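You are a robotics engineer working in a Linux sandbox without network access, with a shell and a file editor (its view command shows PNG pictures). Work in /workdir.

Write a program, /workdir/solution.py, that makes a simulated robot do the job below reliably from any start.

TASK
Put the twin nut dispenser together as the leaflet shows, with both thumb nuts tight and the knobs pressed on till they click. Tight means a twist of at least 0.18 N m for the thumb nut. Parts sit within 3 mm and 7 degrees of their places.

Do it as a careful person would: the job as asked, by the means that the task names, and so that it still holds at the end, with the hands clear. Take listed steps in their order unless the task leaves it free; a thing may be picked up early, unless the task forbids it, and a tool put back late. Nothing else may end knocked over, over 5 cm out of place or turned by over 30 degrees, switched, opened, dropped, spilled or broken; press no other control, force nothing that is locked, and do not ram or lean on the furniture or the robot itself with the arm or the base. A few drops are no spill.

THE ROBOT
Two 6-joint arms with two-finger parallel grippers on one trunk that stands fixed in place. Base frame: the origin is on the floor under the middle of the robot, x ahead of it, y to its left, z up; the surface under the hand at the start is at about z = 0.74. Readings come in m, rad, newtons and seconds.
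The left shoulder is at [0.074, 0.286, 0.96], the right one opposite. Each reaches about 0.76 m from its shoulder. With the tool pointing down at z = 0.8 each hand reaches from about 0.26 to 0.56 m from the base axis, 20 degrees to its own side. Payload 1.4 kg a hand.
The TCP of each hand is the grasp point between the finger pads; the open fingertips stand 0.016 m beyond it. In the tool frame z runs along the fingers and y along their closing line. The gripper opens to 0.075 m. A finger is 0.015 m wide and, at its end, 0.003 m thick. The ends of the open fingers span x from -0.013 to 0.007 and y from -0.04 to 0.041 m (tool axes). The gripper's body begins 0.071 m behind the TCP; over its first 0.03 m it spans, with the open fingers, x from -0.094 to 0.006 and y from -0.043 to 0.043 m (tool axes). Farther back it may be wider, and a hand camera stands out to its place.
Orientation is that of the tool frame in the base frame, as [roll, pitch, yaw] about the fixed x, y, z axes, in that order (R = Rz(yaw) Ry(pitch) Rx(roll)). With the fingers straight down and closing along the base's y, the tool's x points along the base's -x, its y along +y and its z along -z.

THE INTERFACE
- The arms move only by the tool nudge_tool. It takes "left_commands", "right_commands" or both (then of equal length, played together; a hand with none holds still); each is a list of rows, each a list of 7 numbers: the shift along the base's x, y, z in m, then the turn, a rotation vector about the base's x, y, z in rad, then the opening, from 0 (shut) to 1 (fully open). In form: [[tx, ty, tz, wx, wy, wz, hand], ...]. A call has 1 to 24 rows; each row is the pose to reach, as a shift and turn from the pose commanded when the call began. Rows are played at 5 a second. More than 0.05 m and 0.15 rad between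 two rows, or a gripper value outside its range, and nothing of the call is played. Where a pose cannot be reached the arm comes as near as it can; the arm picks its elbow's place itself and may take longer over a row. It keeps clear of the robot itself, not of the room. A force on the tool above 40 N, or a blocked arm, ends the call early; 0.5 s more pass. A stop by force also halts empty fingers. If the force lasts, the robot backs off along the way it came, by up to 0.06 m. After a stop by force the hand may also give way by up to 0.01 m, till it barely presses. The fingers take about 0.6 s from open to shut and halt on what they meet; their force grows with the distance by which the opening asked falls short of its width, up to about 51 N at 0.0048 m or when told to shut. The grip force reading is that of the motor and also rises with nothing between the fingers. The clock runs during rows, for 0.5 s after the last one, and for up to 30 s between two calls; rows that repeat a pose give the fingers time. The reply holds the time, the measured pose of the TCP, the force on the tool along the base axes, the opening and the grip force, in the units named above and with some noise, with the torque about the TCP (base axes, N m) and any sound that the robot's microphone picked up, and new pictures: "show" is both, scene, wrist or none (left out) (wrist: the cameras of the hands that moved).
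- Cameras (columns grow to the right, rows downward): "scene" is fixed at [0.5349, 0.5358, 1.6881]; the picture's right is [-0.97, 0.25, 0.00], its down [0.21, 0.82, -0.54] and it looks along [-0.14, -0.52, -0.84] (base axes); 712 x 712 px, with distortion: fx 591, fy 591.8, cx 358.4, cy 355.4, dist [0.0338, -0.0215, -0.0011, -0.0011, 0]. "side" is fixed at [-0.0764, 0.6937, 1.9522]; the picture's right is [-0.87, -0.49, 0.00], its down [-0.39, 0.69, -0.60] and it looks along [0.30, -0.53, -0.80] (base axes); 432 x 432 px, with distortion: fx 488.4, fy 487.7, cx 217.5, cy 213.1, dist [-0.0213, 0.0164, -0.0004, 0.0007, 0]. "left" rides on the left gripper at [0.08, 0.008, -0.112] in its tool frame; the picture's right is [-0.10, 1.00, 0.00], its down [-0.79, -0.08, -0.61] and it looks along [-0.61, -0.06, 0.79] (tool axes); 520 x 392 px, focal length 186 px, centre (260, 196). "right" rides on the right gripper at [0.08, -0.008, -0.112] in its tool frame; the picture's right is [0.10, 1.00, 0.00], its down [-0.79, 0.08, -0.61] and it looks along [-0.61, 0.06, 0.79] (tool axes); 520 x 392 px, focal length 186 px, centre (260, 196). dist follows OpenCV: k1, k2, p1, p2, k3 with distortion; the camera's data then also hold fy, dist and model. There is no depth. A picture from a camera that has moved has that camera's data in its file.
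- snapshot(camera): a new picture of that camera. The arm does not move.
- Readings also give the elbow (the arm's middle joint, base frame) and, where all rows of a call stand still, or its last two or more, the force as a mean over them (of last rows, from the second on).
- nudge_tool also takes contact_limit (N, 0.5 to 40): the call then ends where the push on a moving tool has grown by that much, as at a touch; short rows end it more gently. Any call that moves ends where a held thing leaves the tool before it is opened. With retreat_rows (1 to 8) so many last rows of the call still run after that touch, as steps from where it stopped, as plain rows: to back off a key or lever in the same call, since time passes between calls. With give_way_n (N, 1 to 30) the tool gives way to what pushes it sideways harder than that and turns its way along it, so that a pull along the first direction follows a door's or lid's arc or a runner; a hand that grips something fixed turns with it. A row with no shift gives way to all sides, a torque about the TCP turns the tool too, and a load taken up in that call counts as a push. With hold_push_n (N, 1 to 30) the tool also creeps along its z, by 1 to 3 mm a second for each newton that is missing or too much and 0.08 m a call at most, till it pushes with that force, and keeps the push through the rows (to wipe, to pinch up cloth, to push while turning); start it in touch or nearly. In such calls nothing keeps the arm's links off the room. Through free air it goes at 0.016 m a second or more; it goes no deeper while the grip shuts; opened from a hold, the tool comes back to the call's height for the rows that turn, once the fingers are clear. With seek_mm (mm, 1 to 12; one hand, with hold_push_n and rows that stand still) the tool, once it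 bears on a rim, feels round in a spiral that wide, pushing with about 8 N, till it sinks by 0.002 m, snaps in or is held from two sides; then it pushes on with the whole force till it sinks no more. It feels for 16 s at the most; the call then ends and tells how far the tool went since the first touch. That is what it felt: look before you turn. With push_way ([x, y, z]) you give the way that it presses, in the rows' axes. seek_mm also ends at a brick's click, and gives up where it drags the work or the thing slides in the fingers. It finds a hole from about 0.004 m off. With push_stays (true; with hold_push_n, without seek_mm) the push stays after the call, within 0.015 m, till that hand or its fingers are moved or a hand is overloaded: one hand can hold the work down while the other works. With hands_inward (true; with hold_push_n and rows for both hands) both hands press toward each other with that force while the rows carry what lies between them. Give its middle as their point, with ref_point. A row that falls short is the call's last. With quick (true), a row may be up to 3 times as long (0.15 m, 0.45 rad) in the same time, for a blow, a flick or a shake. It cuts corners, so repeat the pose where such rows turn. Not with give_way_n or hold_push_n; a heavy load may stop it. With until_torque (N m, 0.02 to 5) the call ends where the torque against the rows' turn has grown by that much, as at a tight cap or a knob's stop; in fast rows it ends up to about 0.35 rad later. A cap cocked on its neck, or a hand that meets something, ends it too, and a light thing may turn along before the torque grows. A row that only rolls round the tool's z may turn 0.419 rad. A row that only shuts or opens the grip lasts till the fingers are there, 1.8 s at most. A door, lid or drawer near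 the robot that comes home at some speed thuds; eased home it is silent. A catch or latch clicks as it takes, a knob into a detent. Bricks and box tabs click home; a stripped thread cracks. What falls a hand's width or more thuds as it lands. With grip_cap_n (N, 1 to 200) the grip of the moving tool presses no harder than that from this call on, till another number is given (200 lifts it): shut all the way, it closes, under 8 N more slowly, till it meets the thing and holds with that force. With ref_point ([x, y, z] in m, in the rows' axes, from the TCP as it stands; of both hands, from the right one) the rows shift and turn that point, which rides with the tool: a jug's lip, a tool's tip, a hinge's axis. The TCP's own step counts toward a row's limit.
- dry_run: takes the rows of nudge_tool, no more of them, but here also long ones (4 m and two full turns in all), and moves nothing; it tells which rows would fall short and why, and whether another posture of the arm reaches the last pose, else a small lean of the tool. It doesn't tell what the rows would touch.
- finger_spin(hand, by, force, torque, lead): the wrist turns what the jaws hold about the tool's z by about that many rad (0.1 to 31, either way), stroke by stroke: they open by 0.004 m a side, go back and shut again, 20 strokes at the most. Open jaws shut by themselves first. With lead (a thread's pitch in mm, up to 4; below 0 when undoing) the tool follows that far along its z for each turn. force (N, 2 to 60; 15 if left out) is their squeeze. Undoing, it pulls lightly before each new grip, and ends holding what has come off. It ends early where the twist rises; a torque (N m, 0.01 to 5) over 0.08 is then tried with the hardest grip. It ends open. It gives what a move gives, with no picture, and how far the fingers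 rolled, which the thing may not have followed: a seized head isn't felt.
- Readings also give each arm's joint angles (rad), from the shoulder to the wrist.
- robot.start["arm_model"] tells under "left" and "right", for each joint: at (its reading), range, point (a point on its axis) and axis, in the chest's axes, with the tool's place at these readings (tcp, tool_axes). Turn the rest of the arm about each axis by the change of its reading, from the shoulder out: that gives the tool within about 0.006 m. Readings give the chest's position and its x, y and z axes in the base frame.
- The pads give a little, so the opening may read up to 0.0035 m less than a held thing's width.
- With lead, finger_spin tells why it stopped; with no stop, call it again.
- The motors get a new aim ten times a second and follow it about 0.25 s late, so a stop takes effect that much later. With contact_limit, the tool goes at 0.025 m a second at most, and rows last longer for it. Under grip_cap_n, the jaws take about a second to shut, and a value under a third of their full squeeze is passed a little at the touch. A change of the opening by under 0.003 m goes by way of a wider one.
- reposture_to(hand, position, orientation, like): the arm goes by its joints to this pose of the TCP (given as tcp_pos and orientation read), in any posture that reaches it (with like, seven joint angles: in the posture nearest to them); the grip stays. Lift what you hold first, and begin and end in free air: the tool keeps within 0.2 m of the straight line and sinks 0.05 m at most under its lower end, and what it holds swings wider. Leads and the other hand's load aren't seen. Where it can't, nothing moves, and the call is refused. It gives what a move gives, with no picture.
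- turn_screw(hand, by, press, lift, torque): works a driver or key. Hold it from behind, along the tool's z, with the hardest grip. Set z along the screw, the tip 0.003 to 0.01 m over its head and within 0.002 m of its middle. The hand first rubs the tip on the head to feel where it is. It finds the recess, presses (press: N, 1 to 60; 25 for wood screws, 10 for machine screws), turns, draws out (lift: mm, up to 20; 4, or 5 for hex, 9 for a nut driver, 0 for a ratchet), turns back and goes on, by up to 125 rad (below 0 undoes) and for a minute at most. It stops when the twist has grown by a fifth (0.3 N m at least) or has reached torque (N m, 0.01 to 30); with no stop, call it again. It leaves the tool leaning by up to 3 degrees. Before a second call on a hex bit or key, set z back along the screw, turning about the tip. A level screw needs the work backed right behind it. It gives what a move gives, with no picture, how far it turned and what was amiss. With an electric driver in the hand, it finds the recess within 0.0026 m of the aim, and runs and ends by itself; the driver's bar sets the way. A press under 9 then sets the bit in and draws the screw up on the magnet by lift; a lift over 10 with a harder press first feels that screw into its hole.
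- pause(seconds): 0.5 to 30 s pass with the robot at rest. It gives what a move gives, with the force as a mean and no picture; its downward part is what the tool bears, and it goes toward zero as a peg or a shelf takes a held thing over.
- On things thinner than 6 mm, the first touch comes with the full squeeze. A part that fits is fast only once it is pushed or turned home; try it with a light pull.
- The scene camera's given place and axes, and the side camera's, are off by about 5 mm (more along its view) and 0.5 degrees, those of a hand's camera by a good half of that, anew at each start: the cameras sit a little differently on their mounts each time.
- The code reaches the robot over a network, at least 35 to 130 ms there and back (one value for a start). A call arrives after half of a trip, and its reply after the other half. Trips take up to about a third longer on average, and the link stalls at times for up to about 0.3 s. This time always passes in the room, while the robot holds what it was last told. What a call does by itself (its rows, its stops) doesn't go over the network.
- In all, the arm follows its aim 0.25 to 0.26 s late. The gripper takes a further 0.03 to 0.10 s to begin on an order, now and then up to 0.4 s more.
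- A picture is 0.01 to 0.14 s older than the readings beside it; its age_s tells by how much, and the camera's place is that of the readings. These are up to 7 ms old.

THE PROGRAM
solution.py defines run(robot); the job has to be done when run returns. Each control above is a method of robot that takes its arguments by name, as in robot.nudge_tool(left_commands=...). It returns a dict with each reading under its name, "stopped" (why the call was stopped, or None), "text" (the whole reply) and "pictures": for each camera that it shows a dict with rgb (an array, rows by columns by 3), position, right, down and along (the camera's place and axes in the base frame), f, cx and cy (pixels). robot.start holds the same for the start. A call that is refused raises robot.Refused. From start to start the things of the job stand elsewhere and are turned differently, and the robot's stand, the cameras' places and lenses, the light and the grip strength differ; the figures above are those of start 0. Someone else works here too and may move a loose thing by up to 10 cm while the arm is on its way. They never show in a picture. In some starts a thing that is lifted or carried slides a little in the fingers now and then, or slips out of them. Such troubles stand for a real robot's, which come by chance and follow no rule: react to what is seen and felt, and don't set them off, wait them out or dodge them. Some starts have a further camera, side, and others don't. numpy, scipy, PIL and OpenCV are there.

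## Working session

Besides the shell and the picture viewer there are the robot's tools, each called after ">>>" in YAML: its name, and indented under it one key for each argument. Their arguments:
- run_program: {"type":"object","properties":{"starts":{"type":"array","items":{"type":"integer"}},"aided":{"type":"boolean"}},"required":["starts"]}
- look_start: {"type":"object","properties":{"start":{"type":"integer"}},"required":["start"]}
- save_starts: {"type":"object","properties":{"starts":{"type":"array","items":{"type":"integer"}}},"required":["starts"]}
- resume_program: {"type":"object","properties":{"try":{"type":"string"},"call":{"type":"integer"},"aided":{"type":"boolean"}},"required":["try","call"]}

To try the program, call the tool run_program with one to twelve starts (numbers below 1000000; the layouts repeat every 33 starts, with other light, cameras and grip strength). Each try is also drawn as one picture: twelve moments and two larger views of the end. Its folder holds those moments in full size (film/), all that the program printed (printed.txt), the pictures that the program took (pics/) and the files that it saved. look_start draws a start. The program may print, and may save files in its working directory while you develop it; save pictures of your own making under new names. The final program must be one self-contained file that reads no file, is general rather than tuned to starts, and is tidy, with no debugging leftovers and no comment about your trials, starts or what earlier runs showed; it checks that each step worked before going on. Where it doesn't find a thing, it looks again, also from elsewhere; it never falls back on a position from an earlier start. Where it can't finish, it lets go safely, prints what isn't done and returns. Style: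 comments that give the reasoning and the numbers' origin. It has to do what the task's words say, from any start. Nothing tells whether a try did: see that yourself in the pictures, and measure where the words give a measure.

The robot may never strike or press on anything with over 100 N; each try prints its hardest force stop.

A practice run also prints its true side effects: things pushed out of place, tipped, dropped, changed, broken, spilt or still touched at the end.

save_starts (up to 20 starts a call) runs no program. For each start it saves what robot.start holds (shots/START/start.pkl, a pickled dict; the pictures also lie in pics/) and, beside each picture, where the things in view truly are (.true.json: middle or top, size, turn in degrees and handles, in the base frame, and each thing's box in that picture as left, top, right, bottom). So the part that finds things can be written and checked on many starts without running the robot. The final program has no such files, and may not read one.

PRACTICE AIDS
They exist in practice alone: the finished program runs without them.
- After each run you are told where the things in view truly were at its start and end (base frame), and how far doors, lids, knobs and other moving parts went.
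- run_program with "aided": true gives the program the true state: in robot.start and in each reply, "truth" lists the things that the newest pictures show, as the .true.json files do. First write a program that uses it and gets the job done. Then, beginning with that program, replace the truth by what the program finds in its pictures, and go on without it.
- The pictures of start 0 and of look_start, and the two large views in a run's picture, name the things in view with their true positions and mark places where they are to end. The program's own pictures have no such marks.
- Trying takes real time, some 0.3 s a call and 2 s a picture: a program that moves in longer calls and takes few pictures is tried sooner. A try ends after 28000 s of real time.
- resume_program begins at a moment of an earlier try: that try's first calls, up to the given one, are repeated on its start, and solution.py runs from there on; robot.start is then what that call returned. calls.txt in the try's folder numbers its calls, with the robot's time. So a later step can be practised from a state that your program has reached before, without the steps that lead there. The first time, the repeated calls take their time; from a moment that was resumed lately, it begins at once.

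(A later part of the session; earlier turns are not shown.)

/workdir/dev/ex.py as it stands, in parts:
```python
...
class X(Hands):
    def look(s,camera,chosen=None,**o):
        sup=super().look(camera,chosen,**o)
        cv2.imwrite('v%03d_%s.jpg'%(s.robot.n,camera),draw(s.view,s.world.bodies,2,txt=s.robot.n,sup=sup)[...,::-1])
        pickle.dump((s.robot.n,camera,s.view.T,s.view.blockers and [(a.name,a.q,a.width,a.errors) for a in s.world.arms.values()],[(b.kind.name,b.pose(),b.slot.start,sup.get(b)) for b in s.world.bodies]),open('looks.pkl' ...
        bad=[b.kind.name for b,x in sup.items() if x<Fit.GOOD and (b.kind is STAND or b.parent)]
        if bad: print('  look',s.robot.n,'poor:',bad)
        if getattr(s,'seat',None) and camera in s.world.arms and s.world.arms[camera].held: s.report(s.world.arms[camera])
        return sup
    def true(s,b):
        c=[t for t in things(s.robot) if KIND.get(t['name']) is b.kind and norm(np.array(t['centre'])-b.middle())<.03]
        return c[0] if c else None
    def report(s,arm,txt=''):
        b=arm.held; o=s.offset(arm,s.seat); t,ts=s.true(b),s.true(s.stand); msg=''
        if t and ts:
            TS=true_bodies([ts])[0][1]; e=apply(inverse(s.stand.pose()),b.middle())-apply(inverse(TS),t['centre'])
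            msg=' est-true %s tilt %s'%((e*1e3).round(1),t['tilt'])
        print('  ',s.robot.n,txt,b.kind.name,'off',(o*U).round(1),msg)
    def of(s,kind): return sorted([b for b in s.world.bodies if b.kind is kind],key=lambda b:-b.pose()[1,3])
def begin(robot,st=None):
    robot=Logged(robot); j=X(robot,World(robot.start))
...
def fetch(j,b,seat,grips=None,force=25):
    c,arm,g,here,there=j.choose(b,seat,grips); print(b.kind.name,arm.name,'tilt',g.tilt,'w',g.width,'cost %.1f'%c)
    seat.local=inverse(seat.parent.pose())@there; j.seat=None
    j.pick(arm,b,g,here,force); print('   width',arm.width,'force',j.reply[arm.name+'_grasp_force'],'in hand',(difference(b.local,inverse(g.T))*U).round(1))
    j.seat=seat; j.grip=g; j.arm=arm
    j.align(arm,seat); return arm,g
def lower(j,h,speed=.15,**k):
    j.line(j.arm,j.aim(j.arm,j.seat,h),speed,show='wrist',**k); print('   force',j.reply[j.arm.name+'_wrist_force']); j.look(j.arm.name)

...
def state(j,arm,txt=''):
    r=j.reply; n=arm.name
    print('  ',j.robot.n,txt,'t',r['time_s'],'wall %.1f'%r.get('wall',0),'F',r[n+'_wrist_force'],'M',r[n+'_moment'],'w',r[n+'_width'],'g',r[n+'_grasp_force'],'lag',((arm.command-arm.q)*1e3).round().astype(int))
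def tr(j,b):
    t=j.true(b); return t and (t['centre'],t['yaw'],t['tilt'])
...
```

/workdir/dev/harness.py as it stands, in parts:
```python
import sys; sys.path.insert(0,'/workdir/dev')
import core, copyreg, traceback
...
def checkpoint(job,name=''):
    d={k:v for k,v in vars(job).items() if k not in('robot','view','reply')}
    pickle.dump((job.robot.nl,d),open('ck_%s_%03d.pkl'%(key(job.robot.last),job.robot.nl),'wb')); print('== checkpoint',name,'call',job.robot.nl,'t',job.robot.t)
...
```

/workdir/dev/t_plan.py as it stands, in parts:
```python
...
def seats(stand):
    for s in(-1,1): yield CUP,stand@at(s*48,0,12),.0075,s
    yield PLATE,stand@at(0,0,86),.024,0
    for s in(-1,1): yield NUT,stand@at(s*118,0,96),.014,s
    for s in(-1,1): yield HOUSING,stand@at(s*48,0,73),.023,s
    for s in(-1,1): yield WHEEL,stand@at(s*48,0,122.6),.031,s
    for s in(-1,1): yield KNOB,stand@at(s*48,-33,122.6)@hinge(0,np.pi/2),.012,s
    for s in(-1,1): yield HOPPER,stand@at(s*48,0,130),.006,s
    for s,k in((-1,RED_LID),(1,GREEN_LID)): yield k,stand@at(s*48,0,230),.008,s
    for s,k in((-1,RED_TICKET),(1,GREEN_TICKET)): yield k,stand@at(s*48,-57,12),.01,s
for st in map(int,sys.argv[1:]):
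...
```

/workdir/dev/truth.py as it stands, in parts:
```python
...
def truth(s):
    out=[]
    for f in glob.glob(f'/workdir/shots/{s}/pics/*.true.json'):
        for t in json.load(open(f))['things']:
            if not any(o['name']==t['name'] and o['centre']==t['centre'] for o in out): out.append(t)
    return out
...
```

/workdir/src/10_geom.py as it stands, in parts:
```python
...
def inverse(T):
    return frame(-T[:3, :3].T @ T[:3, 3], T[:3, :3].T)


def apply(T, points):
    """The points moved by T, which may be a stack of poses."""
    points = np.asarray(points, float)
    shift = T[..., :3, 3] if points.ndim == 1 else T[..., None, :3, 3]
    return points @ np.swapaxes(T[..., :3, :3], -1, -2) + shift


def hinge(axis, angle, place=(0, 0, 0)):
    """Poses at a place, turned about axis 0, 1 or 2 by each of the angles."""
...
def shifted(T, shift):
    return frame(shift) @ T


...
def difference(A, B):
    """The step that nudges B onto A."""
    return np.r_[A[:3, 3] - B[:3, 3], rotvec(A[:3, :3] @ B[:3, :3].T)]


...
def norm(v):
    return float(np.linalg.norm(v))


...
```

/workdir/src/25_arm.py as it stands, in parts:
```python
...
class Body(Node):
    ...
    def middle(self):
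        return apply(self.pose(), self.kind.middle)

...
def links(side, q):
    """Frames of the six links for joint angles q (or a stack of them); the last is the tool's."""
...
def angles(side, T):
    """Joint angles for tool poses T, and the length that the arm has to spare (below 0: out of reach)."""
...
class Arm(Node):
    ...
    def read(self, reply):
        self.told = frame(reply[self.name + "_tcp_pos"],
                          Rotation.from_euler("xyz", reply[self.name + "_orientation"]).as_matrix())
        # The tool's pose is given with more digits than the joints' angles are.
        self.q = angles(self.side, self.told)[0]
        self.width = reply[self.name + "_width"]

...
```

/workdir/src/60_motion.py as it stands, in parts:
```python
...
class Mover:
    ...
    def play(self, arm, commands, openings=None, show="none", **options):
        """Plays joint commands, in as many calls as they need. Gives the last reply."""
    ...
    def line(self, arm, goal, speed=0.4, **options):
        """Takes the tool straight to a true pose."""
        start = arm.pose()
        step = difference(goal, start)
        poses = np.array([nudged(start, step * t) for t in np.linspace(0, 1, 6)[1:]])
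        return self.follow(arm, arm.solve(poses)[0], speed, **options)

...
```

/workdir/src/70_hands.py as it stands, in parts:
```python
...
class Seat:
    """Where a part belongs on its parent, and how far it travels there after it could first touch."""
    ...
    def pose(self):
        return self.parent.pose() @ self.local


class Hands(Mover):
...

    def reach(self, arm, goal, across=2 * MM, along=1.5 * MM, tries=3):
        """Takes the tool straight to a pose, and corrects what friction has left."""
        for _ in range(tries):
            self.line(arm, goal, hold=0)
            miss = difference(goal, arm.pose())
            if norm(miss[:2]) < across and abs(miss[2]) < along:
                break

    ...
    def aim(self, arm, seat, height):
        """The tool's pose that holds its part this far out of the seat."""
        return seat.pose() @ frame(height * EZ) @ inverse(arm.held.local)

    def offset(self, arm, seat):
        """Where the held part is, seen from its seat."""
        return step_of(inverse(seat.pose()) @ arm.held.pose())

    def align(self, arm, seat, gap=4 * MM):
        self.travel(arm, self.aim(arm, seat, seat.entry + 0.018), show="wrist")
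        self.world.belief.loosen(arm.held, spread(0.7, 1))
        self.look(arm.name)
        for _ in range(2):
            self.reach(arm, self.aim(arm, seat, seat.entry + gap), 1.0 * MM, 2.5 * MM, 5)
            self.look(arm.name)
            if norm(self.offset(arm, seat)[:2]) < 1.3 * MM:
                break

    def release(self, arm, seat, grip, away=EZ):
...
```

>>> run_program:
  starts: [6]

```text
start 6: the program ran to its end; ended at 17 s after 5 calls; force stops 0; side effects: none; picture: runs/019_start6/film.png
truly, at the start (base frame, m): dispenser stand middle [0.554, 0.15, 0.795], turned -90.0 degrees; bridge plate middle [0.418, 0.031, 0.745], turned -91.0 degrees; catch cup middle [0.608, 0.387, 0.761], turned 127.0 degrees; wheel housing middle [0.432, 0.55, 0.771], turned 3.0 degrees; paddle wheel middle [0.436, 0.314, 0.758], turned -63.0 degrees; hopper middle [0.613, 0.54, 0.794], turned -45.0 degrees; red hopper lid middle [0.377, 0.631, 0.754], turned 0.0 degrees; red price ticket middle [0.671, -0.214, 0.769], turned -93.0 degrees; catch cup middle [0.376, -0.221, 0.761], turned -74.0 degrees; wheel housing middle [0.57, -0.24, 0.771], turned -165.0 degrees; paddle wheel middle [0.518, -0.112, 0.758], turned -56.0 degrees; hopper middle [0.663, -0.319, 0.794], turned -107.0 degrees; green hopper lid middle [0.485, -0.363, 0.754], turned -75.0 degrees; green price ticket middle [0.675, -0.128, 0.769], turned -93.0 degrees; thumb nut middle [0.514, 0.377, 0.748], turned -102.0 degrees; wheel knob middle [0.653, 0.129, 0.749], turned 17.0 degrees
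truly, at the end (base frame, m): dispenser stand middle [0.554, 0.15, 0.795], turned -90.0 degrees; bridge plate middle [0.418, 0.031, 0.745], turned -91.0 degrees; catch cup middle [0.608, 0.387, 0.761], turned 127.0 degrees; wheel housing middle [0.432, 0.55, 0.771], turned 3.0 degrees; paddle wheel middle [0.436, 0.314, 0.758], turned -63.0 degrees; hopper middle [0.613, 0.54, 0.794], turned -45.0 degrees; red hopper lid middle [0.377, 0.631, 0.754], turned 0.0 degrees; red price ticket middle [0.671, -0.214, 0.769], turned -93.0 degrees; catch cup middle [0.376, -0.221, 0.761], turned -74.0 degrees; wheel housing middle [0.57, -0.24, 0.771], turned -165.0 degrees; paddle wheel middle [0.518, -0.112, 0.758], turned -56.0 degrees; hopper middle [0.663, -0.319, 0.794], turned -107.0 degrees; green hopper lid middle [0.485, -0.363, 0.754], turned -75.0 degrees; green price ticket middle [0.675, -0.128, 0.769], turned -93.0 degrees; thumb nut middle [0.514, 0.377, 0.748], turned -102.0 degrees; wheel knob middle [0.653, 0.129, 0.749], turned 17.0 degrees
begin 17:37:54
pause 5.4
pause 6.3
move 6.8
left 1.8
scene 2.1
end 17:38:17
```

```bash
cd /workdir; tail -n 20 runs/01[89]*/printed.txt runs/02*/printed.txt
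```

```text
==> runs/018_start24/printed.txt <==
begin 17:36:36
pause 5.4
pause 8.3
move 7.1
left 1.9
scene 1.9
end 17:37:01

==> runs/018_start7/printed.txt <==
begin 17:36:35
pause 6.9
pause 7.1
move 5.2
left 1.6
scene 2.1
end 17:36:58

==> runs/019_start6/printed.txt <==
begin 17:37:54
pause 5.4
pause 6.3
move 6.8
left 1.8
scene 2.1
end 17:38:17tail: cannot open 'runs/02*/printed.txt' for reading: No such file or directory
```

```bash
cd /workdir; sed -i 's/stand@at(s\*48,0,12)/stand@at(s*48,0,16)/; s/at(0,0,86)/at(0,0,88)/; s/at(s\*118,0,96)/at(s*118,0,98)/; s/at(s\*48,0,73)/at(s*48,0,75)/; s/122\.6/124.6/g; s/at(s\*48,0,130)/at(s*48,0,132)/; s/at(s\*48,0,230)/at(s*48,0,232)/; s/at(s\*48,-57,12)/at(s*48,-57,16)/' dev/t_plan.py; cd dev; time python t_plan.py 0 1 2 3 4 6 7 8 9 10 24 | sed 's/thu:[^ ]* //g; s/cup:[^ ]* //g'
```

```text
0 [ 0.51 -0.05] -90 bri:r24(0.8) hou:l36(0.5) hou:r24(0.3) pad:l36(0.7) pad:r24(0.3) kno:l36(1.5) kno:l0(0.2) hop:l42(1.2) hop:r30(0.7) red:l48(1.1) gre:r36(0.5) red:r42(0.5) gre:r42(0.5)
1 [0.59 0.02] -105 bri:l42(1.2) hou:l42(0.5) hou:r48(0.9) pad:l42(0.9) pad:r54(1.3) kno:l-12(1.0) kno:l-6(0.2) hop:l54(2.5) hop:r60(2.5) red:l48(1.7) gre:r54(3.2) red:r54(1.9) gre:r42(0.5)
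2 [ 0.54 -0.01] -91 bri:r36(1.0) hou:l36(0.4) hou:r30(0.4) pad:l36(0.6) pad:r36(0.6) kno:l-6(0.6) kno:l0(0.2) hop:l42(1.0) hop:r36(1.0) red:l48(0.9) gre:r42(0.9) red:r42(0.5) gre:r42(0.5)
3 [ 0.5  -0.04] -83 bri:r24(0.8) hou:l30(0.4) hou:r24(0.1) pad:l36(0.6) pad:r24(0.3) kno:l-6(0.7) kno:l0(0.2) hop:l36(0.9) hop:r30(2.2) red:l48(1.2) gre:r36(0.6) red:r42(0.5) gre:r42(0.5)
4 [0.56 0.06] -114 bri:l36(0.9) hou:l36(0.3) hou:r42(2.6) pad:l36(0.6) pad:r54(2.3) kno:l36(1.6) kno:l-12(0.3) hop:l42(1.0) hop:r60(1.8) red:l48(0.7) gre:r48(2.8) red:RELAY(0.2,0.4) gre:r42(0.8)
6 [0.57 0.15] -90 bri:l30(0.8) hou:l24(0.2) hou:RELAY(1.0,0.3) pad:l30(0.4) pad:RELAY(0.0,0.5) kno:RELAY(inf,0.2) kno:r0(0.2) hop:l42(1.0) hop:r66(2.0) red:l36(0.6) gre:RELAY(0.0,0.7) red:RELAY(0.5,0.5) gre:r48(0.8)
7 [ 0.42 -0.34] -90 bri:r6(0.7) hou:r-6(0.8) hou:r12(0.0) pad:r18(0.2) pad:r18(0.3) kno:l-6(0.9) kno:r-24(0.8) hop:r30(0.7) hop:r36(0.8) red:RELAY(0.0,0.1) gre:RELAY(0.5,0.1) red:r42(0.5) gre:RELAY(0.0,0.5)
8 [ 0.61 -0.04] -82 bri:r42(1.2) hou:l60(3.0) hou:r42(0.5) pad:l48(1.9) pad:r42(0.9) kno:l0(0.6) kno:l6(0.2) hop:l54(1.6) hop:r48(1.2) red:r54(2.9) gre:r48(1.5) red:r48(0.7) gre:r42(0.5)
9 [0.48 0.04] -85 bri:l12(1.4) hou:l24(1.2) hou:r30(0.2) pad:l18(0.2) pad:r30(0.4) kno:l-6(1.0) kno:r-6(0.3) hop:l36(0.6) hop:r30(0.9) red:l30(0.4) gre:l48(1.1) red:r42(0.5) gre:r42(0.5)
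10 [ 0.5  -0.04] -89 bri:r24(0.8) hou:l30(0.4) hou:r18(0.2) pad:l36(0.6) pad:r24(0.3) kno:l42(1.8) kno:l0(0.2) hop:l36(0.9) hop:r30(0.8) red:l48(2.1) gre:r36(0.6) red:r42(0.5) gre:r42(0.5)
24 [ 0.51 -0.02] -90 bri:r30(0.9) hou:l30(0.2) hou:r36(0.3) pad:l30(0.5) pad:r42(0.8) kno:l-6(0.6) kno:l0(0.2) hop:l36(0.9) hop:r30(0.7) red:l42(0.7) gre:r42(0.5) red:r42(0.5) gre:r42(0.5)
real	0m7.805s
user	0m7.653s
sys	0m0.118s
```

```bash
cd /workdir; python - <<'E'
s=open('src/70_hands.py').read()
s=s.replace('''tries=3):
        """Takes the tool straight to a pose, and corrects what friction has left."""''','''tries=3, axis=EZ):
        """Takes the tool straight to a pose, and corrects what friction has left."""''')
s=s.replace('''            miss = difference(goal, arm.pose())
            if norm(miss[:2]) < across and abs(miss[2]) < along:''','''            miss = difference(goal, arm.pose())[:3]
            if norm(np.cross(miss, axis)) < across and abs(miss @ axis) < along:''')
s=s.replace("1.0 * MM, 2.5 * MM, 5)","1.0 * MM, 2.5 * MM, 5, seat.pose()[:3, 2])")
open('src/70_hands.py','w').write(s)
s=open('dev/ex.py').read()
s=s.replace('''        print('  ',s.robot.n,txt,b.kind.name,'off',(o*U).round(1),msg)''','''        print('  ',s.robot.n,txt,b.kind.name,'off',(o*U).round(1),msg)
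        if t and ts and getattr(s,'aid',0) and norm(e)>1.2*MM:
            b.local=shifted(b.local,-b.parent.pose()[:3,:3].T@s.stand.pose()[:3,:3]@e*.8)''')
s+='''
def which(robot):
    T=robot.start['truth']; T=T['things'] if isinstance(T,dict) else T
    return max(range(33),key=lambda s:sum(any(t['name']==u['name'] and norm(np.array(t['centre'])-u['centre'])<.002 for u in truth(s)) for t in T))
'''
open('dev/ex.py','w').write(s)
E
cat > solution.py <<'E'
import sys; sys.path.insert(0,'/workdir/dev')
from ex import *
def run(robot):
    st=which(robot); print(st,time.strftime('%X'))
    j=begin(robot,st); S=j.stand; w=j.world; j.aid=1
    knob=j.of(KNOB)[0]; s=1 if apply(inverse(S.pose()),knob.middle())[0]>0 else -1; k=0 if s<0 else -1
    def put(b,seat,force=25,grips=None,press=.006):
        print('-----',b.kind.name)
        arm,g=fetch(j,b,seat,grips,force); checkpoint(j,b.kind.name+' over')
        lower(j,-press); state(j,arm); print('   true',j.true(b))
        if j.offset(arm,seat)[2]>.004: lower(j,-press-.01); state(j,arm); print('   true',j.true(b))
        j.release(arm,seat,g); j.seat=None; print('   left at',j.true(b),j.true(S))
    plate=j.of(PLATE)[0]; put(plate,Seat(S,at(0,0,88),22),40)
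    h=j.of(HOUSING)[k]; put(h,Seat(S,at(s*48,0,75),23))
    wh=j.of(WHEEL)[k]; put(wh,Seat(S,at(s*48,0,124.6),31),15)
    print('----- knob'); seat=Seat(S,at(s*48,-33,124.6)@hinge(0,np.pi/2),12)
    arm,g=fetch(j,knob,seat,None,40); checkpoint(j,'knob over')
    goal=j.aim(arm,seat,.004); j.line(arm,goal,.15,show='wrist'); j.look(arm.name); state(j,arm)
    way=-seat.pose()[:3,2]; s0=np.array(j.true(S)['centre'])
    for i in range(8):
        c=angles(arm.side,shifted(links(arm.side,arm.command)[5],.006*way))[0]
        r=j.play(arm,[(c+arm.command)/2,c,c],show='wrist'); j.look(arm.name); state(j,arm); print('   ',tr(j,knob),tr(j,wh),tr(j,S))
        if 'click' in r['text'] or (j.true(S) and norm(j.true(S)['centre']-s0)>.006): break
    j.line(arm,arm.pose()); j.release(arm,seat,g,away=-way); j.seat=None; print('   left at',j.true(knob),j.true(wh),j.true(S))
    hp=j.of(HOPPER)[k]; put(hp,Seat(S,at(s*48,0,132),6))
    put(j.of(RED_LID if s<0 else GREEN_LID)[0],Seat(hp,at(0,0,100),8))
    put(j.of(RED_TICKET if s<0 else GREEN_TICKET)[0],Seat(S,at(s*48,-57,16),10),10)
    j.look('scene'); print(time.strftime('%X'))
E
```

```text
(no output)
```

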